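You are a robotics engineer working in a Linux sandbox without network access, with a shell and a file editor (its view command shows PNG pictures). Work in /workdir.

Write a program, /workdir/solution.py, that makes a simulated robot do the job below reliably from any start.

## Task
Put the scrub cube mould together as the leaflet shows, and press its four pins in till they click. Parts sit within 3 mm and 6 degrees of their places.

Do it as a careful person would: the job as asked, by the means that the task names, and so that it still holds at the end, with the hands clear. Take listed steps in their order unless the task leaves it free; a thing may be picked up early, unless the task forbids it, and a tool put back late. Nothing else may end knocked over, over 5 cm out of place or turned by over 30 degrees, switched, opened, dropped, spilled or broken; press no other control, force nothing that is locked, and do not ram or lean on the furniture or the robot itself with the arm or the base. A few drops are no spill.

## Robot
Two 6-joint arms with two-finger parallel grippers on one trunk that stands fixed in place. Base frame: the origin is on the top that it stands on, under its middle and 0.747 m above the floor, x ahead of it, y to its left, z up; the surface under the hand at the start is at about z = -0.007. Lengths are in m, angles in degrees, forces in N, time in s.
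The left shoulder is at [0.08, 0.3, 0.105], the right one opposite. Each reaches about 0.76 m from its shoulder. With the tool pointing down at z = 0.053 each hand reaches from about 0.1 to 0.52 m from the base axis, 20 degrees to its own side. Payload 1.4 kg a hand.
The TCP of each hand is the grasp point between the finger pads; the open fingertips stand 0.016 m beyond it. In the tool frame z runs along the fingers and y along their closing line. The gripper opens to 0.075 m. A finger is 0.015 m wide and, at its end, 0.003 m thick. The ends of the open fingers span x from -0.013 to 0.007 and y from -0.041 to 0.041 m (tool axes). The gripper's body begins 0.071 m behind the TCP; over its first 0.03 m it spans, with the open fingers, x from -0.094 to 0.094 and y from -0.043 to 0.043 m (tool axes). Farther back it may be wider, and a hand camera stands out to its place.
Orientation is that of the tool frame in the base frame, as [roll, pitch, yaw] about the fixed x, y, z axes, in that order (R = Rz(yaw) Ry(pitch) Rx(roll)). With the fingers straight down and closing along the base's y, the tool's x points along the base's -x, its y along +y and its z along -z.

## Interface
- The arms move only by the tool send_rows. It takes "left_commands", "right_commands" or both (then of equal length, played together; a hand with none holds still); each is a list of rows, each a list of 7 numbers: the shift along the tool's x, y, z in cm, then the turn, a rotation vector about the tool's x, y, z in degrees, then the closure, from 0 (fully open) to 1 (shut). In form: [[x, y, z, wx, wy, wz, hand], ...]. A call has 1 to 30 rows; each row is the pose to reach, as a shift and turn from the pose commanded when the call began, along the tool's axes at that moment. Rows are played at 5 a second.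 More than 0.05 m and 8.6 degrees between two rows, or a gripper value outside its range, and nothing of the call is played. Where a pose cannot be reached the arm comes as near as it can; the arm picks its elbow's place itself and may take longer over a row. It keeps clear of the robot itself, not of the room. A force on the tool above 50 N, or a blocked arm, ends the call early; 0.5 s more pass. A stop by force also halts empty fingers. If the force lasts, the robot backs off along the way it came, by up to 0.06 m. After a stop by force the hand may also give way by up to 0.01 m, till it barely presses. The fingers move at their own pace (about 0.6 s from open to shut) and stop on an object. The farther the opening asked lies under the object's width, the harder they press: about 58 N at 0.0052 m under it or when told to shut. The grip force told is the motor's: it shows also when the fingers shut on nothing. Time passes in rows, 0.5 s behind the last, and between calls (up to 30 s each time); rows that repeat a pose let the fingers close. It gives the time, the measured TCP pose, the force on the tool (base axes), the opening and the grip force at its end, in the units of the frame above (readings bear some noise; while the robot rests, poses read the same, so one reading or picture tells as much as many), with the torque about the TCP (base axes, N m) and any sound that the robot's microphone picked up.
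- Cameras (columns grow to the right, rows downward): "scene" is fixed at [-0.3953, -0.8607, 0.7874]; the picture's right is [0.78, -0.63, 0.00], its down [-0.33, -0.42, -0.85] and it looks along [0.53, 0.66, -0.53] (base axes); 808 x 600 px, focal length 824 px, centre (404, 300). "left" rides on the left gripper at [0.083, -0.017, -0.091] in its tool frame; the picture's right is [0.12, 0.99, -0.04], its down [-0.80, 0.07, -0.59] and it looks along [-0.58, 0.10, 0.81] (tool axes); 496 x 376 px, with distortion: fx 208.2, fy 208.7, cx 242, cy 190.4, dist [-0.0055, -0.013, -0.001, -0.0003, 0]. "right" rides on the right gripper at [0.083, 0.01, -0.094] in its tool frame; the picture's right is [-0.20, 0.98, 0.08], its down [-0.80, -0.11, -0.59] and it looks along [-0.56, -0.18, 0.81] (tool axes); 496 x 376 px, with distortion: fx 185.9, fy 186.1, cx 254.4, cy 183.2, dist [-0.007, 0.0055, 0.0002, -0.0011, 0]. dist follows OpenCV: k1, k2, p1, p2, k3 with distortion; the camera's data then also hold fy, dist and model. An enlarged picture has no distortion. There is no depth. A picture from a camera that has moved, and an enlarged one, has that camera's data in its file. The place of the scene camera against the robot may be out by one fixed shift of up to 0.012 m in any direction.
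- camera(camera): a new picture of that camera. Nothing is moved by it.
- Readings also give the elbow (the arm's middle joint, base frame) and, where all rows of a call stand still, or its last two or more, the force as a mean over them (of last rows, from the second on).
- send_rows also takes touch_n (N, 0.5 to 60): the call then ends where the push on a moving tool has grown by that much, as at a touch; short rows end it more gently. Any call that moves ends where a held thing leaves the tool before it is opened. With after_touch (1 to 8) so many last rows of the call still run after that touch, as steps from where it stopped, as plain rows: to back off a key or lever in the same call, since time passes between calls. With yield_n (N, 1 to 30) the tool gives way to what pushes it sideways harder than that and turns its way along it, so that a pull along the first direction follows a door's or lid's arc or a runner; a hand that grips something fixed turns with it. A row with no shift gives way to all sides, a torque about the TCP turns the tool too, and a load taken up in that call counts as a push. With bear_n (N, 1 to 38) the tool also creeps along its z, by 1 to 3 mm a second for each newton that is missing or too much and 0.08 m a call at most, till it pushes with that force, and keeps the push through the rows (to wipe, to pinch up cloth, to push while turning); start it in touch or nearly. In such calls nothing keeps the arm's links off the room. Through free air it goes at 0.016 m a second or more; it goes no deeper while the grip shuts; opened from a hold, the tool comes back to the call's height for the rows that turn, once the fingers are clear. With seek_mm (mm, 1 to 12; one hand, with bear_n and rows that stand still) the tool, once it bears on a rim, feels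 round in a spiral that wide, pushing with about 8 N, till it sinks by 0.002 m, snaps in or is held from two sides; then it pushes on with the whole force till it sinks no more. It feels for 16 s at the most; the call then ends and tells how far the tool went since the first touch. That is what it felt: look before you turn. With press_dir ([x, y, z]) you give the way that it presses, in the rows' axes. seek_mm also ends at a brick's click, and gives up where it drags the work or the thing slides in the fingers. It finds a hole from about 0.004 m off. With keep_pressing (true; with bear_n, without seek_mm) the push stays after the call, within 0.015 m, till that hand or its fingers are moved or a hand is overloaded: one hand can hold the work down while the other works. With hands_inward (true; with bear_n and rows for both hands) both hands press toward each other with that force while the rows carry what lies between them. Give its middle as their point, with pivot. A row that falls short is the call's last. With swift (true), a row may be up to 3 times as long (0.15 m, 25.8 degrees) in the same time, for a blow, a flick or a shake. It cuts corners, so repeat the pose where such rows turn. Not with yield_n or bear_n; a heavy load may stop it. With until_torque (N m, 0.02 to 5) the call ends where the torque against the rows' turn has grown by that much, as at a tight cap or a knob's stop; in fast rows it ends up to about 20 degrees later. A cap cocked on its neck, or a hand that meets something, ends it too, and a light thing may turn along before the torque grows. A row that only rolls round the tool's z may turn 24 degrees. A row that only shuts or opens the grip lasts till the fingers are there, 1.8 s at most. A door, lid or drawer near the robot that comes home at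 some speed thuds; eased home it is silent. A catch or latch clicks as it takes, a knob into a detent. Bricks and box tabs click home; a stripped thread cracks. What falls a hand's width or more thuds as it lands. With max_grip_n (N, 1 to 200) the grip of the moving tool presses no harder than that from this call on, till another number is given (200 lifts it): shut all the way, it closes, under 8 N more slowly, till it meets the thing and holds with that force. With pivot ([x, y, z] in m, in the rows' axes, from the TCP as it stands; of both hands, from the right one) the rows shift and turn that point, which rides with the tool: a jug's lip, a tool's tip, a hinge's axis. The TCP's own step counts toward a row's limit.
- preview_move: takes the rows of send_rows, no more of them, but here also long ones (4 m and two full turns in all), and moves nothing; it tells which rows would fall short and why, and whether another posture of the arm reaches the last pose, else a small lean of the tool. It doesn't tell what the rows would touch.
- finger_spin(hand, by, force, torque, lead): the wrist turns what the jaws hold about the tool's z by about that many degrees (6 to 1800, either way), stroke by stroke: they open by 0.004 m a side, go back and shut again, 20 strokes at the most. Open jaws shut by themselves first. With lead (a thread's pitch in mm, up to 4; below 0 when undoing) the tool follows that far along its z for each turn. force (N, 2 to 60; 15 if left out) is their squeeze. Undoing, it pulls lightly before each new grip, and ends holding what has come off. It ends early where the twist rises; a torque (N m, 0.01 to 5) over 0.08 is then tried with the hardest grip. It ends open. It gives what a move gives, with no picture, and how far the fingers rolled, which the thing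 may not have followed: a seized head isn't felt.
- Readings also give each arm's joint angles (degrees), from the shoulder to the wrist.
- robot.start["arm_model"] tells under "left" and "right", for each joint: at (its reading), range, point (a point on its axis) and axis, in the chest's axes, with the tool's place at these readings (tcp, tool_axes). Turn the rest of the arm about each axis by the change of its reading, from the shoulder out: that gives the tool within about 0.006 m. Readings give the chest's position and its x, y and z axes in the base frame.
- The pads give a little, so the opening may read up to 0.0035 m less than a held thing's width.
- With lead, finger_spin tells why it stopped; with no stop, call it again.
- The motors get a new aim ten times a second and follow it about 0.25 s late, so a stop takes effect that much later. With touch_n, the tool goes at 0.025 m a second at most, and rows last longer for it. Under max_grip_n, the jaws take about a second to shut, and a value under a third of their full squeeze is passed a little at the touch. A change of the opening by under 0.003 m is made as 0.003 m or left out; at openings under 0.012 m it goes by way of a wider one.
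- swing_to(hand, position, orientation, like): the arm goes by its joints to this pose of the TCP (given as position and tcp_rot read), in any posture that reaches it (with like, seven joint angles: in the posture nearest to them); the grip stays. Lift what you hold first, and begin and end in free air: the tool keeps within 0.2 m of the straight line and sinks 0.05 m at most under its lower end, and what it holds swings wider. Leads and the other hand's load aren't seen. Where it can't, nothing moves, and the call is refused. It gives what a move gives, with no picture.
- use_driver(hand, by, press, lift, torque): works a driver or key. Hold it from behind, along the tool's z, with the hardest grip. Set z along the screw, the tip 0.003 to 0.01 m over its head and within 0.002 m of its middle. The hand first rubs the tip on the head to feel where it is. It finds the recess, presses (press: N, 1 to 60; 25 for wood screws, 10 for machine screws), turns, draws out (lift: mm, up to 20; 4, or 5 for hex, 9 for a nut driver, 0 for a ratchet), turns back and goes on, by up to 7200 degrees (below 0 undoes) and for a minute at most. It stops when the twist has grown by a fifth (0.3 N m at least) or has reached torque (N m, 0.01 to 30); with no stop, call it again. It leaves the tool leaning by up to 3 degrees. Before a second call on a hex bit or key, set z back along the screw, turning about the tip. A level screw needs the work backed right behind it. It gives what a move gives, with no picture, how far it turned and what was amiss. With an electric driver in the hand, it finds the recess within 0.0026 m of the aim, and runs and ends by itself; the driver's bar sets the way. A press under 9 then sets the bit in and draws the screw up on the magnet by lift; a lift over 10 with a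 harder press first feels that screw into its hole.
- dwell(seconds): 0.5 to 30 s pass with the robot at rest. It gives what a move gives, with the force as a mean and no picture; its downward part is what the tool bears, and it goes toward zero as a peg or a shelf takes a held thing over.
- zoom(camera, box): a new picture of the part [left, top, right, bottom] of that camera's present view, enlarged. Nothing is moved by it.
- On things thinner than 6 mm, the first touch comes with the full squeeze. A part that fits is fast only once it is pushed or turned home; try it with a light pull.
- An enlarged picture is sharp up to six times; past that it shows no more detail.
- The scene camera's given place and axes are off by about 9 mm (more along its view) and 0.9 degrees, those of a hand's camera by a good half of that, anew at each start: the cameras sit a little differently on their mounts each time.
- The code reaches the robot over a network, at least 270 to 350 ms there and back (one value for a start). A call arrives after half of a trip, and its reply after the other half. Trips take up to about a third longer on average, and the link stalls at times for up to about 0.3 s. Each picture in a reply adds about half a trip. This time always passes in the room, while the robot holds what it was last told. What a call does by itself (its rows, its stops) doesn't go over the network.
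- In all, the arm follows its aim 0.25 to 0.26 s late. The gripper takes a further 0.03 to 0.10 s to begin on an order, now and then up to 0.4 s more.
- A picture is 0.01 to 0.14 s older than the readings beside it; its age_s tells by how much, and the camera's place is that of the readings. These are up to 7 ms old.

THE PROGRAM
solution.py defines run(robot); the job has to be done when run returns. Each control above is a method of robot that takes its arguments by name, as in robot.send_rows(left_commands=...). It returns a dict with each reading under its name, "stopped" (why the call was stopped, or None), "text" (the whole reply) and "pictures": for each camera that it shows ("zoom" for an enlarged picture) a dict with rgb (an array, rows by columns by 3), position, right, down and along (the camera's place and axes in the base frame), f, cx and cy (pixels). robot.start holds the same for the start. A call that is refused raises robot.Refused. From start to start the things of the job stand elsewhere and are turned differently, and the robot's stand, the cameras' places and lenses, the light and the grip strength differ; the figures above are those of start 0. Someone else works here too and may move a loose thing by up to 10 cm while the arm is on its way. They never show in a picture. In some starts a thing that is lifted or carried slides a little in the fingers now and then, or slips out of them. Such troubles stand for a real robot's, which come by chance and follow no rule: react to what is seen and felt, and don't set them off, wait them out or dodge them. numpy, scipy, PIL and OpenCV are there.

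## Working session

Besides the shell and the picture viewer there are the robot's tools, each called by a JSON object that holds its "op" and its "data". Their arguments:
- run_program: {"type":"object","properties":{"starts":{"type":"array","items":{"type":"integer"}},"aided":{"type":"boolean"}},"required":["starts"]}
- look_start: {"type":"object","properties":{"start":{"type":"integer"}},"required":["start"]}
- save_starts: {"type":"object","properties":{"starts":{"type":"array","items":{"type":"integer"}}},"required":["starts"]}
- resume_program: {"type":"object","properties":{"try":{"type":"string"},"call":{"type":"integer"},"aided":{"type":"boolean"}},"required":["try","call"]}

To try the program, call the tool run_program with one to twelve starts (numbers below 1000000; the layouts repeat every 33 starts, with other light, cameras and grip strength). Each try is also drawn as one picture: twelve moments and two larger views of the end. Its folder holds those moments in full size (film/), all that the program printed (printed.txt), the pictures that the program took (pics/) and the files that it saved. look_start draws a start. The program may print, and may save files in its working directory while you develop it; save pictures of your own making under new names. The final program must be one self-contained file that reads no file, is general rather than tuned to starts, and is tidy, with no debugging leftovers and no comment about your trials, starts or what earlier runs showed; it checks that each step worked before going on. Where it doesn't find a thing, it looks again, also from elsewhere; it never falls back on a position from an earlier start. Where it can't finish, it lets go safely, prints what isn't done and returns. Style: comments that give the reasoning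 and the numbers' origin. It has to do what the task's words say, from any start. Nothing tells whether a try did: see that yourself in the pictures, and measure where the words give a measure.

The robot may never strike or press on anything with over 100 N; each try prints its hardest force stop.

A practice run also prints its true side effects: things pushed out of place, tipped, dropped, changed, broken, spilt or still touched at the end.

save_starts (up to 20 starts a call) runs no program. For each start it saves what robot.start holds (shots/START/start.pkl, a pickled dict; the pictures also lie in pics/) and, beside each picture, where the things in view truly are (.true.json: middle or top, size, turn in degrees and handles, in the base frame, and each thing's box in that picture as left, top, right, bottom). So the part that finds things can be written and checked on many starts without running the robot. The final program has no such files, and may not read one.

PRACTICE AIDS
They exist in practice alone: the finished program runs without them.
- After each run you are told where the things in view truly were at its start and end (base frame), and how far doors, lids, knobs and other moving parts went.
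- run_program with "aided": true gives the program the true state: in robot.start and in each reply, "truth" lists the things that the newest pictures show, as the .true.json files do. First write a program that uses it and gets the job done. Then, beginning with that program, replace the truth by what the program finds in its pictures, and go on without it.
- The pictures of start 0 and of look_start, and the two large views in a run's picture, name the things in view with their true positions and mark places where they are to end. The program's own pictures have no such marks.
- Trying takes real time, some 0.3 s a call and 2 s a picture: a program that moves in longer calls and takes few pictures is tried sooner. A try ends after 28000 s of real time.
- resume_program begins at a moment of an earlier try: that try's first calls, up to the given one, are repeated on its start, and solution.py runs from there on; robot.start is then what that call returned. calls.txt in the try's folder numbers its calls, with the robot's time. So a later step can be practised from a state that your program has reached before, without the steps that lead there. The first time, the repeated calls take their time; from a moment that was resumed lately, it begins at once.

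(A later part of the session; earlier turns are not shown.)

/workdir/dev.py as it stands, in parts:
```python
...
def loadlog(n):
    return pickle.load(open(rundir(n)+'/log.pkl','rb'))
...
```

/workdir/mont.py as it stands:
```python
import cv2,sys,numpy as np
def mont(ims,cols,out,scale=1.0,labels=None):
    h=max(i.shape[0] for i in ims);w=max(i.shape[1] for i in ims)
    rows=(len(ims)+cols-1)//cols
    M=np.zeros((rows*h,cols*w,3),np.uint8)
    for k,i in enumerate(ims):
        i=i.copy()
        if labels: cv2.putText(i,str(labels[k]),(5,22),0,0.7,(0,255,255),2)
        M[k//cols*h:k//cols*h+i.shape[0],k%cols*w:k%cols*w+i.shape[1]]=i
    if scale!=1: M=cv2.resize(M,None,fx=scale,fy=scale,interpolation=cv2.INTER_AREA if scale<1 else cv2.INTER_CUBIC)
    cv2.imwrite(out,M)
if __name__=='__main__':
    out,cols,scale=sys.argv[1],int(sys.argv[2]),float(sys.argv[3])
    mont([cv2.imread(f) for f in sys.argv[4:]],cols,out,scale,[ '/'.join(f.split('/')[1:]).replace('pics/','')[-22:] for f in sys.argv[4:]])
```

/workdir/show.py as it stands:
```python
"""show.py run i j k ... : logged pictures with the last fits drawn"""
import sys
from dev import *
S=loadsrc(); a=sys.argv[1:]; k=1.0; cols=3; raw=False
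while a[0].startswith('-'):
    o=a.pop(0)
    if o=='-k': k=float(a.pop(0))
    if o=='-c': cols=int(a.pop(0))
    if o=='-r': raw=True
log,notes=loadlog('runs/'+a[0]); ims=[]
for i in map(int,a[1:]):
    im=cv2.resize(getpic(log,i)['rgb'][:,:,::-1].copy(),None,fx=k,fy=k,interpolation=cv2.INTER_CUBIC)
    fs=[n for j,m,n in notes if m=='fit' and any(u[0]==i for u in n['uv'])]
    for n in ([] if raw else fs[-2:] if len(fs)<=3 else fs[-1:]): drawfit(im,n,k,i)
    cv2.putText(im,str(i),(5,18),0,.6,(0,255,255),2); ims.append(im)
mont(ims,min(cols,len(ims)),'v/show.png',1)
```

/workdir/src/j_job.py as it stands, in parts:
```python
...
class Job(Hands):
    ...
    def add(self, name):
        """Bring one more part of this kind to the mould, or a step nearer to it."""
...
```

{"op": "run_program", "data": {"starts": [0,3,8,9,10,11], "aided": true}}

```text
start 0: the program ran to its end; ended at 926 s after 611 calls; force stops 0; side effects: mould cross2 is still touched; picture: runs/015_start0/film.png
truly, at the start (base frame, m): side wall middle [0.346, 0.238, 0.02], turned -92.0 degrees; side wall middle [0.387, 0.237, 0.02], turned 88.0 degrees; long divider middle [0.265, 0.241, 0.02], turned -92.0 degrees; long divider middle [0.306, 0.24, 0.02], turned -92.0 degrees; end wall middle [0.338, -0.289, 0.015], turned 85.0 degrees; end wall middle [0.383, -0.293, 0.015], turned 85.0 degrees; cross divider middle [0.216, -0.279, 0.015], turned 85.0 degrees; cross divider middle [0.241, -0.276, 0.015], turned 78.0 degrees; cross divider middle [0.296, -0.286, 0.015], turned 85.0 degrees; locking pin middle [0.222, 0.313, 0.026], turned -92.0 degrees; locking pin middle [0.221, 0.266, 0.026], turned -55.0 degrees; locking pin middle [0.219, 0.218, 0.026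], turned 107.0 degrees; locking pin middle [0.218, 0.171, 0.026], turned -92.0 degrees; mould end tray middle [0.3, -0.286, 0.002], turned -95.0 degrees; mould side tray middle [0.303, 0.24, 0.007], turned -92.0 degrees; card pack middle [0.588, -0.309, 0.01], turned -90.0 degrees
truly, at the end (base frame, m): side wall middle [0.343, -0.016, 0.023], turned 88.0 degrees; side wall middle [0.224, -0.014, 0.023], turned -92.0 degrees; long divider middle [0.302, -0.015, 0.023], turned -92.0 degrees; long divider middle [0.264, -0.014, 0.023], turned 88.0 degrees; end wall middle [0.286, 0.063, 0.027], turned 178.0 degrees; end wall middle [0.281, -0.093, 0.027], turned -2.0 degrees; cross divider middle [0.282, -0.053, 0.027], turned -2.0 degrees; cross divider middle [0.243, -0.276, 0.015], turned 78.0 degrees; cross divider middle [0.281, -0.016, 0.062], turned 179.0 degrees; locking pin middle [0.222, 0.313, 0.026], turned -92.0 degrees; locking pin middle [0.221, 0.266, 0.026], turned -55.0 degrees; locking pin middle [0.22, 0.219, 0.026], turned 107.0 degrees; locking pin middle [0.218, 0.171, 0.026], turned -92.0 degrees; mould base middle [0.284, -0.015, 0.002], turned -92.0 degrees; mould side tray middle [0.304, 0.24, 0.007], turned -92.0 degrees; cube mould leaflet middle [0.551, -0.028, 0.126], turned -86.0 degrees

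start 3: the program ran to its end; ended at 692 s after 362 calls; force stops 0; side effects: none; picture: runs/015_start3/film.png
truly, at the start (base frame, m): side wall middle [0.305, 0.277, 0.026], turned -84.0 degrees; side wall middle [0.35, 0.281, 0.026], turned 96.0 degrees; long divider middle [0.215, 0.268, 0.026], turned -84.0 degrees; long divider middle [0.26, 0.272, 0.026], turned -84.0 degrees; end wall middle [0.347, -0.229, 0.02], turned 97.0 degrees; end wall middle [0.397, -0.222, 0.02], turned 97.0 degrees; cross divider middle [0.211, -0.247, 0.02], turned 97.0 degrees; cross divider middle [0.256, -0.241, 0.02], turned 97.0 degrees; cross divider middle [0.301, -0.235, 0.02], turned 97.0 degrees; locking pin middle [0.173, 0.401, 0.005], turned 97.0 degrees; locking pin middle [0.209, 0.404, 0.009], turned 161.0 degrees; locking pin middle [0.129, 0.228, 0.01], turned -168.0 degrees; locking pin middle [0.172, 0.184, 0.033], turned -84.0 degrees; mould end tray middle [0.305, -0.234, 0.006], turned -83.0 degrees; mould side tray middle [0.257, 0.272, 0.011], turned -84.0 degrees; mailer bundle middle [0.556, 0.45, 0.017], turned -83.0 degrees
truly, at the end (base frame, m): side wall middle [0.337, 0.024, 0.029], turned -84.0 degrees; side wall middle [0.204, 0.01, 0.029], turned -84.0 degrees; long divider middle [0.292, 0.02, 0.029], turned -84.0 degrees; long divider middle [0.25, 0.015, 0.029], turned -84.0 degrees; end wall middle [0.28, -0.07, 0.034], turned 6.0 degrees; end wall middle [0.262, 0.104, 0.034], turned 6.0 degrees; cross divider middle [0.275, -0.025, 0.034], turned -174.0 degrees; cross divider middle [0.27, 0.017, 0.034], turned 6.0 degrees; cross divider middle [0.267, 0.059, 0.034], turned 6.0 degrees; locking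 pin middle [0.173, 0.401, 0.005], turned 97.0 degrees; locking pin middle [0.209, 0.404, 0.009], turned 161.0 degrees; locking pin middle [0.129, 0.228, 0.01], turned -159.0 degrees; locking pin middle [0.371, -0.06, 0.04], turned -93.0 degrees; mould base middle [0.271, 0.017, 0.006], turned -84.0 degrees; mould side tray middle [0.257, 0.272, 0.011], turned -84.0 degrees; cube mould leaflet middle [0.571, 0.026, 0.129], turned -85.0 degrees

start 8: the program ran to its end; ended at 98 s after 35 calls; force stops 0; side effects: none; picture: runs/015_start8/film.png
truly, at the start (base frame, m): side wall middle [0.385, 0.362, 0.028], turned -95.0 degrees; side wall middle [0.429, 0.358, 0.028], turned 85.0 degrees; long divider middle [0.297, 0.369, 0.028], turned -95.0 degrees; long divider middle [0.341, 0.365, 0.028], turned -95.0 degrees; end wall middle [0.353, -0.149, 0.023], turned 90.0 degrees; end wall middle [0.402, -0.149, 0.023], turned 90.0 degrees; cross divider middle [0.22, -0.15, 0.023], turned 90.0 degrees; cross divider middle [0.264, -0.15, 0.023], turned 90.0 degrees; cross divider middle [0.308, -0.149, 0.023], turned 90.0 degrees; locking pin middle [0.25, 0.398, 0.035], turned 128.0 degrees; locking pin middle [0.166, 0.376, 0.009], turned -8.0 degrees; locking pin middle [0.242, 0.296, 0.035], turned -95.0 degrees; mould side tray middle [0.338, 0.366, 0.014], turned -95.0 degrees; mould end tray middle [0.312, -0.149, 0.009], turned -90.0 degrees; mould base middle [0.306, 0.112, 0.009], turned -95.0 degrees; card pack middle [0.601, -0.202, 0.015], turned -82.0 degrees
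truly, at the end (base frame, m): side wall middle [0.385, 0.362, 0.028], turned -95.0 degrees; side wall middle [0.429, 0.358, 0.028], turned 85.0 degrees; long divider middle [0.297, 0.369, 0.028], turned -95.0 degrees; long divider middle [0.341, 0.365, 0.028], turned -95.0 degrees; end wall middle [0.353, -0.149, 0.023], turned 90.0 degrees; end wall middle [0.402, -0.149, 0.023], turned 90.0 degrees; cross divider middle [0.22, -0.15, 0.023], turned 90.0 degrees; cross divider middle [0.264, -0.15, 0.023], turned 90.0 degrees; cross divider middle [0.308, -0.149, 0.023], turned 90.0 degrees; locking pin middle [0.248, 0.501, 0.013], turned 43.0 degrees; locking pin middle [0.25, 0.398, 0.035], turned 128.0 degrees; locking pin middle [0.166, 0.376, 0.009], turned -8.0 degrees; locking pin middle [0.242, 0.296, 0.035], turned -95.0 degrees; mould base middle [0.306, 0.112, 0.009], turned -95.0 degrees; mould side tray middle [0.338, 0.366, 0.014], turned -95.0 degrees; mould end tray middle [0.312, -0.149, 0.009], turned -90.0 degrees

start 9: the program ran to its end; ended at 652 s after 300 calls; force stops 0; side effects: none; picture: runs/015_start9/film.png
truly, at the start (base frame, m): side wall middle [0.376, 0.374, 0.029], turned -92.0 degrees; side wall middle [0.421, 0.373, 0.029], turned 88.0 degrees; long divider middle [0.286, 0.377, 0.029], turned -92.0 degrees; long divider middle [0.331, 0.375, 0.029], turned -92.0 degrees; end wall middle [0.371, -0.157, 0.024], turned 91.0 degrees; end wall middle [0.421, -0.157, 0.024], turned 91.0 degrees; cross divider middle [0.217, -0.158, 0.024], turned 94.0 degrees; cross divider middle [0.28, -0.158, 0.024], turned -71.0 degrees; cross divider middle [0.325, -0.158, 0.024], turned 91.0 degrees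; locking pin middle [0.237, 0.404, 0.036], turned -42.0 degrees; locking pin middle [0.19, 0.35, 0.009], turned 174.0 degrees; locking pin middle [0.234, 0.299, 0.036], turned -92.0 degrees; mould side tray middle [0.328, 0.376, 0.015], turned -92.0 degrees; mould end tray middle [0.329, -0.158, 0.009], turned -89.0 degrees; mould base middle [0.309, 0.121, 0.009], turned -92.0 degrees; ribbon reel middle [0.601, -0.316, 0.013], turned -94.0 degrees
truly, at the end (base frame, m): side wall middle [0.244, 0.123, 0.032], turned 88.0 degrees; side wall middle [0.375, 0.119, 0.032], turned -92.0 degrees; long divider middle [0.288, 0.122, 0.032], turned 89.0 degrees; long divider middle [0.33, 0.12, 0.032], turned 89.0 degrees; end wall middle [0.312, 0.208, 0.037], turned 178.0 degrees; end wall middle [0.307, 0.034, 0.037], turned -2.0 degrees; cross divider middle [0.217, -0.158, 0.024], turned 94.0 degrees; cross divider middle [0.28, -0.158, 0.024], turned -71.0 degrees; cross divider middle [0.325, -0.158, 0.024], turned 91.0 degrees; locking pin middle [0.237, 0.514, 0.009], turned 88.0 degrees; locking pin middle [0.236, 0.404, 0.036], turned -42.0 degrees; locking pin middle [0.234, 0.3, 0.036], turned -92.0 degrees; mould end tray middle [0.329, -0.158, 0.009], turned -89.0 degrees; mould base middle [0.309, 0.121, 0.009], turned -92.0 degrees; ribbon reel middle [0.601, -0.316, 0.013], turned -94.0 degrees; card pack middle [0.65, -0.173, 0.014], turned -93.0 degrees

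start 10: the program ran to its end; ended at 674 s after 369 calls; force stops 0; side effects: none; picture: runs/015_start10/film.png
truly, at the start (base frame, m): side wall middle [0.356, 0.382, 0.019], turned -90.0 degrees; side wall middle [0.398, 0.382, 0.019], turned 90.0 degrees; long divider middle [0.271, 0.382, 0.019], turned -90.0 degrees; long divider middle [0.313, 0.382, 0.019], turned -90.0 degrees; end wall middle [0.355, -0.133, 0.014], turned 81.0 degrees; end wall middle [0.402, -0.141, 0.014], turned 81.0 degrees; cross divider middle [0.228, -0.112, 0.014], turned 81.0 degrees; cross divider middle [0.27, -0.119, 0.014], turned 81.0 degrees; cross divider middle [0.312, -0.126, 0.014], turned 81.0 degrees; locking pin middle [0.246, 0.403, 0.021], turned 70.0 degrees; locking pin middle [0.203, 0.365, 0.008], turned 0.0 degrees; locking pin middle [0.223, 0.308, 0.025], turned -90.0 degrees; mould side tray middle [0.31, 0.382, 0.005], turned -90.0 degrees; ribbon reel middle [0.591, -0.289, 0.005], turned -103.0 degrees; mould end tray middle [0.316, -0.126, 0.0], turned -99.0 degrees; mould base middle [0.298, 0.127, 0.0], turned -90.0 degrees
truly, at the end (base frame, m): side wall middle [0.236, 0.127, 0.022], turned 90.0 degrees; side wall middle [0.36, 0.127, 0.022], turned -90.0 degrees; long divider middle [0.318, 0.127, 0.022], turned 90.0 degrees; long divider middle [0.278, 0.127, 0.022], turned -90.0 degrees; end wall middle [0.298, 0.209, 0.027], turned -180.0 degrees; end wall middle [0.298, 0.045, 0.027], turned 0.0 degrees; cross divider middle [0.298, 0.088, 0.027], turned -180.0 degrees; cross divider middle [0.298, 0.128, 0.027], turned 180.0 degrees; cross divider middle [0.298, 0.167, 0.027], turned -180.0 degrees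; locking pin middle [0.385, 0.045, 0.025], turned 164.0 degrees; locking pin middle [0.203, 0.365, 0.008], turned 0.0 degrees; locking pin middle [0.223, 0.308, 0.025], turned -90.0 degrees; mould base middle [0.298, 0.127, 0.0], turned -90.0 degrees; mould end tray middle [0.316, -0.126, 0.0], turned -99.0 degrees; cube mould leaflet middle [0.599, 0.118, 0.124], turned -85.0 degrees; mould side tray middle [0.31, 0.382, 0.005], turned -90.0 degrees

start 11: the program ran to its end; ended at 783 s after 431 calls; force stops 0; side effects: none; picture: runs/015_start11/film.png
truly, at the start (base frame, m): side wall middle [0.389, 0.324, 0.019], turned -95.0 degrees; side wall middle [0.432, 0.321, 0.019], turned 85.0 degrees; long divider middle [0.304, 0.332, 0.019], turned -95.0 degrees; long divider middle [0.347, 0.328, 0.019], turned -95.0 degrees; end wall middle [0.336, -0.188, 0.014], turned 80.0 degrees; end wall middle [0.384, -0.197, 0.014], turned 80.0 degrees; cross divider middle [0.208, -0.166, 0.014], turned 80.0 degrees; cross divider middle [0.267, -0.176, 0.014], turned 86.0 degrees; cross divider middle [0.293, -0.181, 0.014], turned 80.0 degrees; locking pin middle [0.235, 0.429, 0.011], turned -89.0 degrees; locking pin middle [0.258, 0.361, 0.026], turned 87.0 degrees; locking pin middle [0.254, 0.311, 0.026], turned -97.0 degrees; locking pin middle [0.25, 0.261, 0.026], turned -95.0 degrees; mould side tray middle [0.344, 0.328, 0.006], turned -95.0 degrees; ribbon reel middle [0.545, -0.351, 0.006], turned -123.0 degrees; mould end tray middle [0.297, -0.182, 0.001], turned -100.0 degrees
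truly, at the end (base frame, m): side wall middle [0.372, 0.07, 0.022], turned 85.0 degrees; side wall middle [0.247, 0.081, 0.022], turned 85.0 degrees; long divider middle [0.33, 0.074, 0.022], turned -95.0 degrees; long divider middle [0.29, 0.078, 0.022], turned 85.0 degrees; end wall middle [0.317, 0.158, 0.027], turned 175.0 degrees; end wall middle [0.302, -0.007, 0.027], turned -5.0 degrees; cross divider middle [0.313, 0.116, 0.027], turned 175.0 degrees; cross divider middle [0.31, 0.076, 0.027], turned -5.0 degrees; cross divider middle [0.306, 0.036, 0.027], turned -6.0 degrees; locking pin middle [0.049, 0.446, 0.0], turned 175.0 degrees; locking pin middle [0.258, 0.361, 0.026], turned 87.0 degrees; locking pin middle [0.254, 0.311, 0.026], turned -97.0 degrees; locking pin middle [0.39, -0.015, 0.026], turned 6.0 degrees; mould base middle [0.31, 0.075, 0.0], turned -95.0 degrees; mould side tray middle [0.344, 0.328, 0.006], turned -95.0 degrees; cube mould leaflet middle [0.588, 0.072, 0.124], turned -95.0 degrees
```

```bash
cd /workdir; cat > sumr.sh <<'E'
#!/bin/bash
for d in $(ls -d runs/$1_* | sort -V); do echo "== $d"; grep -E "SETBACK|STOP|Error|done|^wall |no base" $d/printed.txt | cut -c1-${2:-170} | sed 's/ *$//'; done
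E
cat > pr.sh <<'E'
#!/bin/bash
# pr.sh run from to [exclude regex]
cut -c1-190 runs/$1/printed.txt | sed 's/ *$//' | awk -F'[][]' -v a=$2 -v b=$3 '$2>=a && $2<=b' | grep -Ev "${4:-^$}" | sed -E 's/ +/ /g'
E
chmod +x sumr.sh pr.sh; ./sumr.sh 015; ./pr.sh 015_start3 295 400 "mould \["; tail -22 runs/015_start3/printed.txt | cut -c1-150 | sed 's/ *$//'
```

```text
== runs/015_start0
[399] SETBACK the cross divider doesn't go in
[512] SETBACK the cross divider doesn't go in
[611] SETBACK the cross divider doesn't go in
not done: the cross divider doesn't go in
wall 2056 cpu 50 calls 612
== runs/015_start3
[358] SETBACK no hand reaches the pin's top
AttributeError: 'Shape' object has no attribute 'half_length'
wall 1186 cpu 45 calls 363
== runs/015_start8
wall 111 cpu 5 calls 36
== runs/015_start9
[193] SETBACK the fingers haven't closed on the end wall as they should
[269] SETBACK the fingers have met something beside the cross divider
[285] SETBACK the cross divider isn't where it was
[300] SETBACK the cross divider isn't where it was
not done: the cross divider isn't where it was
wall 944 cpu 38 calls 301
== runs/015_start10
[365] SETBACK the pin hasn't clicked
AttributeError: 'Shape' object has no attribute 'half_length'
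wall 1178 cpu 35 calls 370
== runs/015_start11
[424] SETBACK the pin hasn't clicked
AttributeError: 'Shape' object has no attribute 'half_length'
wall 1403 cpu 37 calls 432
[302] pin [199.55 405.02 -10.79] [ 0.07 -0.04 -1. ] share 0.31 [-0.03 0.03] [1.9 1.9]
[312] MOVE pin left -1.0 [181.36 183.64 39.63] lean 20 [88.45 93.75 33.51]
[317] refit [ 2.47 1.23 -0.08 0.13 1.18 5.42] 0.74
[319] refit [ 0.33 0.24 0.12 -0.11 0.26 -0.83] 0.75
[319] steer [-1.08 -0.58 1.38]
[320] steer [-0.7 0.07 0.13]
[321] steer [1.11 0.97 0.37]
[322] gripped 17.9 [ 1.3 0.76 -0.67 0.04 -0.36 0.43]
[326] held [ 0.5 0.1 -0.93 0.26 -0.14 -0.23] 0.92
[329] held [-0.3 0.28 0.32 -0.07 -0.31 0.06] 0.81
[329] steer [-1.01 -0.51 4.44]
[332] held [ 0.3 0.22 -0.31 -0.1 -0.3 0.08] 0.69
[332] steer [-2.33 1.1 -2.12]
[335] held [-0.36 0.24 0.35 -0.01 0.25 0.02] 0.68
[335] steer [ 1.28 0.81 -0.2 ]
[338] held [ 0.16 0.19 -0.15 -0.02 -0.26 0.02] 0.65
[338] steer [ 1.3 0.77 -0.1 ]
[341] held [ 0.09 0.2 -0.09 -0.02 -0.04 0.02] 0.69
[341] steer [ 0.65 0.37 -0.17]
[344] held [ 1.17 -0.06 -1.12 0.01 0.46 -0.01] 0.81
[344] at [-0.08 -0.58 8.51] [ 0.7 -2.3 4.7]
[348] held [-0.83 0.07 0.74 0.09 -0.72 -0.07] 0.75
[348] steer [ 1.88 -0.85 1.04]
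[351] held [-0.88 0.27 0.89 0.04 0.86 -0.02] 0.66
[351] steer [ 0.16 -0.44 -1.33]
[354] held [ 2.52 -0.03 -2.2 -0.06 -3.54 0.05] 0.62
[354] at [0.43 0.01 2.83] [ 2.4 -5.7 6.4]
[358] SETBACK no hand reaches the pin's top
CRASH Traceback (most recent call last):
  File "solution.py", line 1572, in run
    _run(L)
    ~~~~^^^
  File "solution.py", line 1531, in run
    job.work()
    ~~~~~~~~^^
  File "solution.py", line 1517, in work
    self.recover()
    ~~~~~~~~~~~~^^
  File "solution.py", line 1502, in recover
    self.find_mould()
    ~~~~~~~~~~~~~~~^^
  File "solution.py", line 1096, in find_mould
    plates = find_plates(picture, shape, (self.base @ seat)[Z, 3], [], 0)
  File "solution.py", line 847, in find_plates
    aside, length = round((shape.thickness / 2 + 4 * MM) / pitch), round(2 * shape.half_length / pitch)
                                                                             ^^^^^^^^^^^^^^^^^
AttributeError: 'Shape' object has no attribute 'half_length'

wall 1186 cpu 45 calls 363
```

```bash
cd /workdir && ./pr.sh 015_start10 270 400 "mould \["; echo; ./pr.sh 015_start11 345 440 "mould \[|held|steer"; head -c 1500 runs/015_start8/printed.txt | sed 's/ *$//'
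```

```text
[270] held [ 0.6 -0.22 -0.22 0.15 -1. -0.15] 0.80
[272] held [ 0.12 -0.1 -0.2 0.03 -0.13 -0.21] 0.79
[272] steer [-2.26 0.53 2.91 -2.26 0.7 2.71]
[274] held [-0.06 -0.17 -0.13 0.07 -0.13 -0.16] 0.81
[274] steer [-0.36 -0.19 1.67 -0.37 -0.13 1.02]
[276] held [ 0.1 -0.09 0.48 0.01 0.19 -0.18] 0.99
[276] at [-0.94 -0.67 1.83 -0.95 -0.18 0.41] [-2.1 0. 6.3]
[289] pin [213.58 312.32 34.51] [0.02 0. 1. ] share 0.76 [ 0.02 -0.02] [0.49 0.49]
[293] pin [193.01 359.14 8.06] [ 0. -1. -0.02] share 0.81 [0.19 0.69] [0.07 0.07]
[298] pin [235.53 406.42 31.76] [ 0.01 -0.02 1. ] share 0.93 [ 0.02 -0.02] [0.83 0.83]
[305] pin [192.03 494.93 11.3 ] [0.03 0.98 0.21] share 0.82 [0.82 0. ] [0.29 0.29]
[305] MOVE pin left -0.0 [235.53 406.42 31.76] lean 0 [82.92 87.89 31.42]
[308] refit [ 2.47 0.87 -0.28 0.07 0.31 -2.87] 0.76
[310] refit [ 0.81 -0.22 -0.58 0.12 0.28 -5.28] 0.79
[310] steer [-1.55 1.64 1.68]
[311] steer [-0.95 0.09 -1.61]
[312] steer [0.42 0.36 2.33]
[313] gripped 16.7 [ 0.12 0. 1.22 -0.18 -0.46 1.17]
[318] held [-0.69 -0.01 -0.57 0.22 0.22 0.01] 0.85
[321] held [-0.27 0.02 0.31 0.34 0.12 0.02] 0.87
[321] steer [-1.08 1.83 -0.44]
[324] held [-0.06 0.03 0.07 0.34 0.04 0.02] 0.85
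[324] steer [-1.02 1.29 -0.26]
[327] held [ 0.03 0.03 -0.04 0.33 0.04 0.01] 0.89
[327] steer [ 0.02 -0.38 1.25]
[330] held [ 0.53 -0.07 -0.65 0.13 -0.42 -0.01] 0.91
[330] at [ 0.06 -0.05 4.26] [ 2.5 -0.6 4.4]
[339] steer [-0.61 1.66 -1.7 ]
[341] steer [-0.81 1.44 -1.63]
[343] steer [ 0.81 -0.18 1.35]
[346] push 3 [ 1.77 -1.64 1.43 -0.42 -0.35 -0.07] [ 3.3 -4.2 5.3] []
[347] push 6 [ 0.06 -0.08 -1.51 -0.13 0.15 0.04] [ 1.1 -1.9 5.4] []
[348] push 9 [-0.61 -0.48 -2.94 0.08 0.38 -0.15] [ 2.5 -2.9 7.6] []
[349] push 12 [-0.92 0.01 -4.38 0.2 0.56 -0.05] [-1.1 0.8 10.9] []
[350] push 15 [-1.42 0.1 -5.94 0.18 0.79 -0.24] [-0.4 1. 12.4] []
[351] push 18 [-1.43 0.87 -8.01 0.52 1.2 -0.03] [ 1.1 -0.5 15.3] []
[352] push 21 [ -1.82 0.96 -11.14 0.74 1.43 -0.03] [-1.6 2.7 15.2] ['heard: snap']
[353] push 24 [ -1.45 1.34 -11.66 0.59 1.48 -0.02] [-1. 1.3 18.7] []
[354] push 27 [ -3.77 0.46 -13.66 0.82 1.7 -0.12] [ 3. -3.1 23.8] []
[355] push 30 [ -3.49 1.03 -15.39 0.98 2.02 -0.11] [-0.5 0.5 22.9] []
[356] push 33 [ -3.87 1.02 -18.49 1.28 2.3 -0.12] [ 2.3 -1.8 25.8] []
[357] push 36 [ -4.65 0.53 -19. 1.14 2.34 -0.21] [ 2.8 -1.4 28.7] []
[358] push 39 [ -4.07 0.72 -19.78 1.18 2.48 -0.21] [ 3. -1.7 32.2] []
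[359] push 42 [ -5.13 -0.36 -20.79 1.05 2.51 -0.3 ] [-1.9 3.5 32.1] []
[360] push 45 [ -4.37 0.51 -21.19 0.99 2.6 -0.2 ] [ 1.7 -2.1 35.8] []
[365] SETBACK the pin hasn't clicked

[346] pin [241.36 261.03 33.52] [-0.01 -0.03 1. ] share 0.79 [ 0.02 -0.02] [0.45 0.45]
[351] pin [246.16 312.44 34.78] [0. 0.01 1. ] share 0.75 [ 0.02 -0.02] [0.49 0.49]
[356] pin [249.99 360.77 34.59] [ 0.02 -0.01 1. ] share 0.80 [ 0.02 -0.02] [0.62 0.62]
[363] pin [ 40.55 457.35 0.4 ] [ 0.08 1. -0.04] share 0.85 [0.85 0. ] [0.71 0.71]
[363] MOVE pin left -1.0 [241.36 261.03 33.52] lean 20 [83.45 88.45 31.62]
[366] refit [ 1.78 -0.96 0.82 -0.68 0.35 -5.85] 0.66
[368] refit [ 0.19 0.45 0.22 -0.14 -0.39 0.61] 0.70
[370] gripped 16.6 [ 0.03 -0.52 0.64 0.34 0.27 -0.62]
[389] at [2.17 0.18 1.98] [ 1.4 -0.5 4.6]
[405] push 3 [ 0.97 1.11 -0.19 0.58 0.23 -0.39] [-1.7 -3.3 3.9] []
[406] push 6 [ 1.06 1.4 -1.31 0.7 0.29 -0.3 ] [-4.7 -6. 5.4] []
[407] push 9 [ 0.87 2. -1.91 0.7 0.29 -0.3 ] [-3. -4.8 8.2] []
[408] push 12 [ 0.47 -0.08 -3.22 0.24 0.46 -0.39] [-1.3 -2.1 12.6] []
[409] push 15 [-0.11 0.32 -3.79 0.09 0.62 -0.29] [-1.3 -0.6 15.1] []
[410] push 18 [-0.7 -0.08 -4.47 0.03 0.75 -0.29] [ 2.2 1.9 16.7] []
[411] push 21 [-0.9 0.02 -5.75 -0.03 0.87 -0.39] [-1.2 -1.1 19.1] []
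[412] push 24 [-2.28 -1.08 -8.09 -0.27 1.06 -0.38] [-0.7 -0.9 20.5] []
[413] push 27 [ -1.88 -2.65 -13.08 -0.91 1.62 -0.47] [-2.2 -1.8 21.4] ['heard: snap']
[414] push 30 [ -2.76 -2.34 -17.51 -1.28 2.07 -0.36] [-2.1 -3.1 22.9] []
[415] push 33 [ -3.36 -1.76 -18.13 -1.09 2. -0.27] [ 0.6 -0.3 26.8] []
[416] push 36 [ -3.26 -1.96 -18.63 -1.09 2. -0.27] [ 1.9 2.1 31. ] []
[417] push 39 [ -3.85 -1.27 -19.13 -1.06 2.09 -0.17] [ 5.8 3.7 34.4] []
[418] push 42 [ -3.55 -1.76 -20.01 -1.25 2.16 -0.16] [-1. -1.5 34.7] []
[419] push 45 [ -3.35 -1.86 -20.8 -1.31 2.29 -0.26] [ 0.2 -0.7 37.5] []
[424] SETBACK the pin hasn't clicked
[20] tips [ 3.19  0.97 -1.97] 0.9973940737267177
[20] calib right [325.48 113.17  11.77] -94.8 scale 1.0285 worst 2.3 [-0.01 -0.16 -0.31 -4.29  0.64  0.35]
CRASH Traceback (most recent call last):
  File "solution.py", line 1572, in run
    _run(L)
    ~~~~^^^
  File "solution.py", line 1531, in run
    job.work()
    ~~~~~~~~^^
  File "solution.py", line 1512, in work
    self.set_up()
    ~~~~~~~~~~~^^
  File "solution.py", line 1033, in set_up
    by_left, left_scale = self.calibrate(left, by_right[:3, 3])
                          ~~~~~~~~~~~~~~^^^^^^^^^^^^^^^^^^^^^^^
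  File "solution.py", line 1002, in calibrate
    self.view(arm, base[:3, 3], (0.24, 0.28, 0.32), novelty)
    ~~~~~~~~~^^^^^^^^^^^^^^^^^^^^^^^^^^^^^^^^^^^^^^^^^^^^^^^
  File "solution.py", line 987, in view
    self.travel(arm, postures[np.argmax(merit(postures, sights) - 0.01 * norm(postures - arm.joints))], high=True)
    ~~~~~~~~~~~^^^^^^^^^^^^^^^^^^^^^^^^^^^^^^^^^^^^^^^^^^^^^^^^^^^^^^^^^^^^^^^^^^^^^^^^^^^^^^^^^^^^^^^^^^^^^^^^^^^
  File "solution.py", line 982, in travel
    arm.follow(route(arm, posture, self.boxes(arm) + self.boxes(arm, high=high)[-1:]))
    ~~~~~~~~~~^^^^^^^^^^^^^^^^^^^^^^^^^^^^^^^^^^^^^^^^^^^^^^^^^^^^^^^^^^^^^^^^^^^^^^^^
  File "solution.py", line 599, in follow
    self.play([self.reading_for(joints) for joints in (*way, way[-1], way[-1])])
    ~~~~~~~~~^^^^^^^^^^^^^^^^^^^^^^^^^^^^^^^^^^^^^^^^^^^^^^^^^^^^^^^^^^^^^^^^^^^
  File "solution.py", line 583, in play
    self.read(self.robo
```

```bash
cd /workdir && tail -c 3400 runs/015_start8/printed.txt | sed 's/ *$//' | cut -c1-250; cat > tr.py <<'E'
"""tr.py run [name] [from to]: changes of the true poses, by call"""
import sys
from dev import *
log,notes=loadlog('runs/'+sys.argv[1]); name=sys.argv[2] if len(sys.argv)>2 else ''
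a,b=(int(sys.argv[3]),int(sys.argv[4])) if len(sys.argv)>4 else (0,9999)
seen=set()
for i,l in enumerate(log):
    for t in l[2].get('truth',[]):
        k=(t['name'],tuple(t['centre']),t['tilt'])
        if name in t['name'] and k not in seen:
            seen.add(k)
            if a<=i<=b: print(i,t['name'],t['centre'],'yaw',t['yaw'],'tilt',t['tilt'],t['foot_top_z'])
E
python3 tr.py 015_start10 pin 320 400; python3 tr.py 015_start10 base; python3 tr.py 015_start11 pin 380 440;python3 tr.py 015_start11 base; python3 tr.py 015_start3 pin 338 440;python3 tr.py 015_start3 base; python3 show.py -k 1 -c 3 015_start10 329 330 334 343 344 364
```

```text
~~~~~~~~~~~~^^^^^^^^^^^^^^^^^^^^^^^^^^^^^^^^^^^^^^^^^^^^^^^^^^^^^^^
  File "solution.py", line 1552, in g
    r = f(**kw)
           ~~~~~~~~~~~~^^
Refused: row 1 steps farther than a row can; nothing moved

wall 111 cpu 5 calls 36

322 locking pin [0.383, 0.046, 0.048] yaw 164.0 tilt 0 [0.023, 0.074]
325 locking pin [0.384, 0.045, 0.05] yaw 164.0 tilt 1 [0.025, 0.075]
328 locking pin [0.384, 0.045, 0.034] yaw 164.0 tilt 1 [0.009, 0.06]
338 locking pin [0.385, 0.045, 0.034] yaw 164.0 tilt 1 [0.009, 0.06]
346 locking pin [0.385, 0.044, 0.034] yaw 164.0 tilt 1 [0.009, 0.06]
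347 locking pin [0.384, 0.045, 0.032] yaw 164.0 tilt 1 [0.007, 0.057]
348 locking pin [0.384, 0.045, 0.031] yaw 164.0 tilt 1 [0.006, 0.056]
349 locking pin [0.384, 0.045, 0.03] yaw 164.0 tilt 1 [0.005, 0.056]
351 locking pin [0.384, 0.045, 0.028] yaw 164.0 tilt 2 [0.002, 0.053]
352 locking pin [0.384, 0.045, 0.025] yaw 164.0 tilt 2 [0.0, 0.051]
354 locking pin [0.384, 0.045, 0.025] yaw 164.0 tilt 1 [0.0, 0.051]
359 locking pin [0.385, 0.045, 0.025] yaw 164.0 tilt 0 [0.0, 0.05]
0 mould base [0.298, 0.127, 0.0] yaw -90.0 tilt 0 [-0.009, 0.009]
381 locking pin [0.39, -0.016, 0.054] yaw 6.0 tilt 1 [0.028, 0.079]
384 locking pin [0.387, -0.014, 0.047] yaw 6.0 tilt 1 [0.021, 0.072]
387 locking pin [0.389, -0.015, 0.033] yaw 6.0 tilt 2 [0.007, 0.059]
404 locking pin [0.389, -0.015, 0.033] yaw 6.0 tilt 1 [0.007, 0.059]
405 locking pin [0.39, -0.014, 0.033] yaw 6.0 tilt 1 [0.007, 0.059]
406 locking pin [0.39, -0.014, 0.033] yaw 6.0 tilt 2 [0.007, 0.059]
408 locking pin [0.39, -0.015, 0.032] yaw 6.0 tilt 0 [0.006, 0.058]
410 locking pin [0.39, -0.015, 0.031] yaw 6.0 tilt 0 [0.006, 0.057]
412 locking pin [0.39, -0.015, 0.03] yaw 6.0 tilt 0 [0.005, 0.056]
413 locking pin [0.39, -0.015, 0.026] yaw 6.0 tilt 1 [0.0, 0.052]
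416 locking pin [0.39, -0.015, 0.026] yaw 6.0 tilt 0 [0.0, 0.051]
419 locking pin [0.39, -0.015, 0.025] yaw 6.0 tilt 1 [0.0, 0.051]
4 mould base [0.31, 0.075, 0.0] yaw -95.0 tilt 0 [-0.009, 0.009]
414 mould base [0.31, 0.075, 0.001] yaw -95.0 tilt 0 [-0.009, 0.01]
418 mould base [0.31, 0.075, 0.001] yaw -95.0 tilt 1 [-0.009, 0.011]
339 locking pin [0.371, -0.06, 0.057] yaw -93.0 tilt 1 [0.03, 0.084]
342 locking pin [0.372, -0.061, 0.046] yaw -93.0 tilt 1 [0.019, 0.073]
345 locking pin [0.372, -0.06, 0.053] yaw -93.0 tilt 1 [0.026, 0.08]
346 locking pin [0.372, -0.061, 0.058] yaw -93.0 tilt 1 [0.031, 0.085]
349 locking pin [0.37, -0.061, 0.056] yaw -93.0 tilt 0 [0.029, 0.083]
352 locking pin [0.371, -0.06, 0.04] yaw -93.0 tilt 3 [0.013, 0.068]
4 mould base [0.271, 0.017, 0.006] yaw -84.0 tilt 0 [-0.004, 0.015]
```

View /workdir/v/show.png

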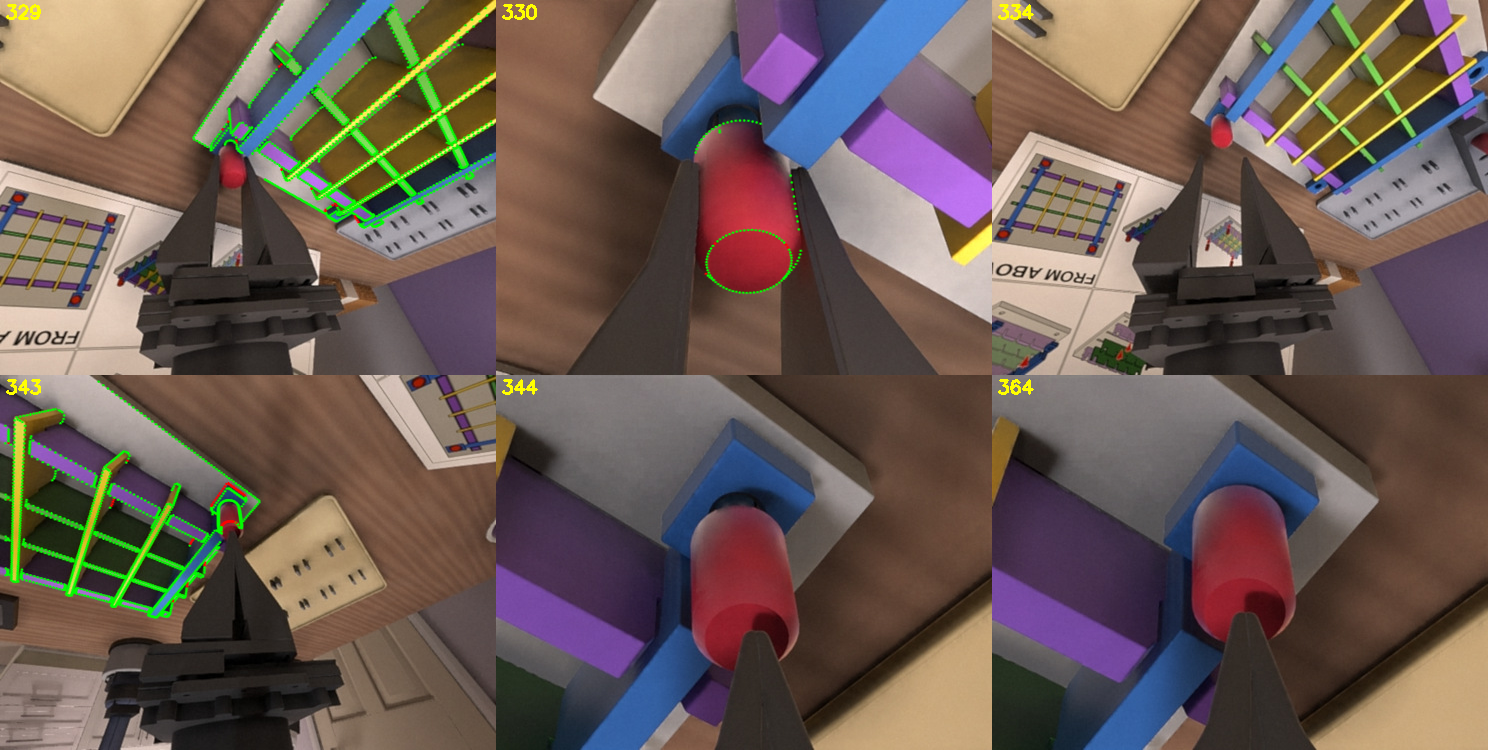

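```bash
cd /workdir && ./pr.sh 015_start0 130 345 "mould \[|steer" | awk '/held/{n++; if(n%4!=1) next} {print}' | head -70; python3 tr.py 015_start0 cross 290 345 | head -30
```

```text
[130] held [ 0.04 0.01 0.32 0.04 0.24 -0.01] 0.78
[137] at [-0.57 0.08 -0.27 -0.57 -0.19 -0.79] [ 1.6 -3.3 3.5]
[145] plate end wall [ 380.02 -296.58 -6.62] 85.5 score 0.99 share 0.71
[145] plate end wall [ 334.78 -292.9 -6.46] 85.3 score 0.96 share 0.70
[145] plate cross divider [ 237.47 -281.04 -4.09] 77.7 score 1.00 share 0.58
[145] plate cross divider [ 293.23 -290.37 -3.27] 85.3 score 0.94 share 1.00
[145] plate cross divider [ 212.68 -285.74 -3.6 ] 85.1 score 0.94 share 0.59
[148] plate end wall [ 377.62 -297.03 -5.81] 85.2 score 0.93 share 0.82
[148] plate cross divider [ 235.97 -279.74 -3.74] 77.9 score 1.00 share 0.90
[148] plate cross divider [ 210.11 -282.04 -3.4 ] 85.2 score 1.00 share 0.97
[150] plate end wall [ 335.5 -294.62 -5.9 ] 85.3 score 0.98 share 0.89
[150] plate end wall [ 380.85 -298.05 -6.05] 85.3 score 0.97 share 0.73
[150] plate cross divider [ 294.1 -293.09 -4.04] 85.3 score 0.99 share 0.59
[150] plate cross divider [ 212.29 -284.84 -4.66] 85.1 score 0.99 share 0.63
[150] plate cross divider [ 237.8 -280.47 -4.19] 77.7 score 0.91 share 0.77
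[150] MOVE end wall right -2.0 [ 335.5 -294.62 -5.9 ] lean 10 [-79.13 -0. 0. ]
[153] refit [-2.63 0.88 -2.25 -0.02 0.18 -0.51] 0.81
[155] refit [ 0.06 0.74 -0.47 -0.01 0.07 0.54] 0.77
[158] gripped 8.8 [ 0.54 0.27 -0.22 -0.15 -0.27 -0.46]
[161] held [ 0.03 0.12 -3.74 -0. -1.22 -0.39] 0.85
[167] at [-0.87 0.61 9.16 -1.06 0.14 1.79] [2. 5.2 5.7]
[170] held [-0.01 0.29 0.06 0.07 0.32 -0.25] 0.84
[176] at [-0.59 0. 7.09 -0.67 -0.71 2.17] [1.3 3.8 7.7]
[179] held [-0.1 0.22 0.76 0.09 0.33 -0.2 ] 0.85
[183] at [-0.57 -0.07 4.54 -0.6 0.44 1.58] [4.6 5.9 7.6]
[187] MOVE end wall right -2.1 [ 377.62 -297.03 -5.81] lean 10 [79.13 0. -0. ]
[189] refit [ 2.29 -1.75 -2.3 0.01 -0.11 -0.45] 0.85
[191] refit [-0.88 0.48 -0.89 -0.04 0.02 0.41] 0.82
[194] gripped 8.8 [-0.35 0.33 0.47 -0. -0.2 -0.14]
[199] held [ 0.17 0.2 -1.26 0. -0.29 -0.35] 0.85
[207] held [-0.02 0.21 0.82 -0. 0.49 -0.35] 0.77
[210] at [0.16 0.56 2.16 0.1 0.59 6.29] [-0.9 0.7 6.2]
[217] held [ 0.01 0.24 0.28 0.07 0.07 -0.33] 0.82
[221] at [ 0.08 0.36 2.65 -0.04 -0.43 8.41] [-0.5 0.7 9.1]
[226] held [ 0.25 0.07 0.52 0.07 -1.64 -0.22] 0.91
[226] at [-0.19 -0.28 2.8 -0.24 0.03 6.56] [-0.9 0.3 6.1]
[233] at [ 0.61 0.6 2.33 0.58 -0.19 4.99] [0.5 1.9 7.8]
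[237] MOVE cross divider right -2.1 [ 210.11 -282.04 -3.4 ] lean 10 [38.14 0. 0. ]
[239] refit [ 1.97 -0.24 -0.06 0.01 -0.06 -0.06] 0.81
[241] refit [-0.16 -0.01 -0.01 0.03 -0.02 0.11] 0.83
[243] gripped 3.0999999999999996 [ 0.52 -0.5 -0.44 0.02 -0.06 -0.13]
[246] held [-0.12 -0.06 -1.46 -0.05 -1.68 -0.04] 0.79
[254] held [ 0.52 -0.11 -0.51 0.05 -2.45 0.03] 0.89
[254] at [0.47 0.48 0.67 0.34 0.2 6.75] [1.4 2.3 5.8]
[263] held [ 0.07 0.02 0.01 -0.01 -0. 0.11] 0.85
[267] at [0.7 0.37 1.08 0.57 0.35 7.18] [1.3 1.9 5.1]
[272] held [-0.09 0. 0.27 0.03 0.75 0.13] 0.82
[280] held [ 0.6 -0.03 -0.53 0.02 -2.68 0.09] 0.91
[280] at [ 0.92 -0.23 0.68 0.7 0.43 8.56] [1.2 2. 8.8]
[289] held [ 0.66 -0.04 -0.26 0.04 -1.56 0.09] 0.93
[289] at [0.47 1.05 1.18 0.37 0.17 6.4 ] [0.8 0.2 5.9]
[296] at [0.35 0.1 2.3 0.35 0.13 2.48] [0.3 2.6 6.6]
[300] MOVE cross divider right -2.1 [ 294.1 -293.09 -4.04] lean 10 [-38.14 0. 0. ]
[302] refit [-1.47 4.24 -0.55 0.01 0.09 -0.45] 0.72
[304] refit [ 1.04 -0.26 -0.56 -0.01 0.06 0.46] 0.69
[307] gripped 3.0999999999999996 [ 0.05 0.78 0.28 0.19 -0.28 -0.24]
[310] held [-0.72 0.02 -0.85 -0.04 0.69 0.02] 0.81
[318] held [ 0.91 -0.07 -0.52 0.04 -2.74 0.06] 0.90
[318] at [-0.36 -0.54 8.83 -0.56 0.16 1.27] [2.6 3.4 6.8]
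[327] held [-0.02 0.07 0.14 -0.02 -0.08 0.11] 0.81
[329] at [-0.39 -0.38 8.43 -0.54 -0.05 1.81] [3. 2. 8.1]
[336] held [-0.02 0.06 -0.33 -0. -0.16 0.14] 0.82
[340] at [-0.6 -0.74 9.14 -0.83 0.15 1.2 ] [1.6 2.1 5. ]
[345] held [-0.2 0.11 0.24 -0.01 0.98 0.15] 0.79
290 cross divider [0.282, -0.053, 0.06] yaw -2.0 tilt 0 [0.043, 0.078]
293 cross divider [0.282, -0.052, 0.063] yaw -1.0 tilt 1 [0.045, 0.082]
295 cross divider [0.283, -0.053, 0.028] yaw -1.0 tilt 0 [0.01, 0.045]
298 cross divider [0.283, -0.053, 0.027] yaw -1.0 tilt 0 [0.01, 0.044]
307 cross divider [0.243, -0.276, 0.015] yaw 78.0 tilt 0 [-0.002, 0.032]
307 cross divider [0.298, -0.286, 0.015] yaw 85.0 tilt 1 [-0.002, 0.032]
308 cross divider [0.298, -0.286, 0.063] yaw 85.0 tilt 0 [0.046, 0.08]
309 cross divider [0.284, 0.021, 0.077] yaw 178.0 tilt 0 [0.059, 0.094]
311 cross divider [0.283, 0.023, 0.067] yaw 179.0 tilt 1 [0.05, 0.085]
313 cross divider [0.284, 0.023, 0.061] yaw 179.0 tilt 1 [0.043, 0.08]
314 cross divider [0.283, 0.022, 0.06] yaw 179.0 tilt 1 [0.041, 0.078]
315 cross divider [0.285, 0.023, 0.063] yaw 179.0 tilt 1 [0.045, 0.082]
317 cross divider [0.285, 0.023, 0.029] yaw 179.0 tilt 1 [0.01, 0.048]
319 cross divider [0.284, 0.023, 0.06] yaw 179.0 tilt 1 [0.042, 0.078]
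320 cross divider [0.284, 0.024, 0.065] yaw 179.0 tilt 1 [0.047, 0.084]
322 cross divider [0.283, 0.023, 0.061] yaw 179.0 tilt 1 [0.043, 0.079]
324 cross divider [0.285, 0.021, 0.059] yaw 179.0 tilt 1 [0.042, 0.077]
326 cross divider [0.285, 0.022, 0.062] yaw 179.0 tilt 1 [0.044, 0.08]
328 cross divider [0.285, 0.023, 0.029] yaw 179.0 tilt 2 [0.01, 0.048]
330 cross divider [0.283, 0.022, 0.061] yaw 179.0 tilt 1 [0.042, 0.079]
331 cross divider [0.282, 0.024, 0.066] yaw 179.0 tilt 1 [0.048, 0.084]
332 cross divider [0.282, 0.024, 0.065] yaw 179.0 tilt 1 [0.047, 0.082]
333 cross divider [0.283, 0.023, 0.062] yaw 179.0 tilt 0 [0.044, 0.079]
335 cross divider [0.287, 0.022, 0.061] yaw 179.0 tilt 1 [0.043, 0.079]
342 cross divider [0.284, 0.025, 0.066] yaw 178.0 tilt 1 [0.047, 0.084]
344 cross divider [0.283, 0.022, 0.059] yaw 178.0 tilt 1 [0.04, 0.077]
```

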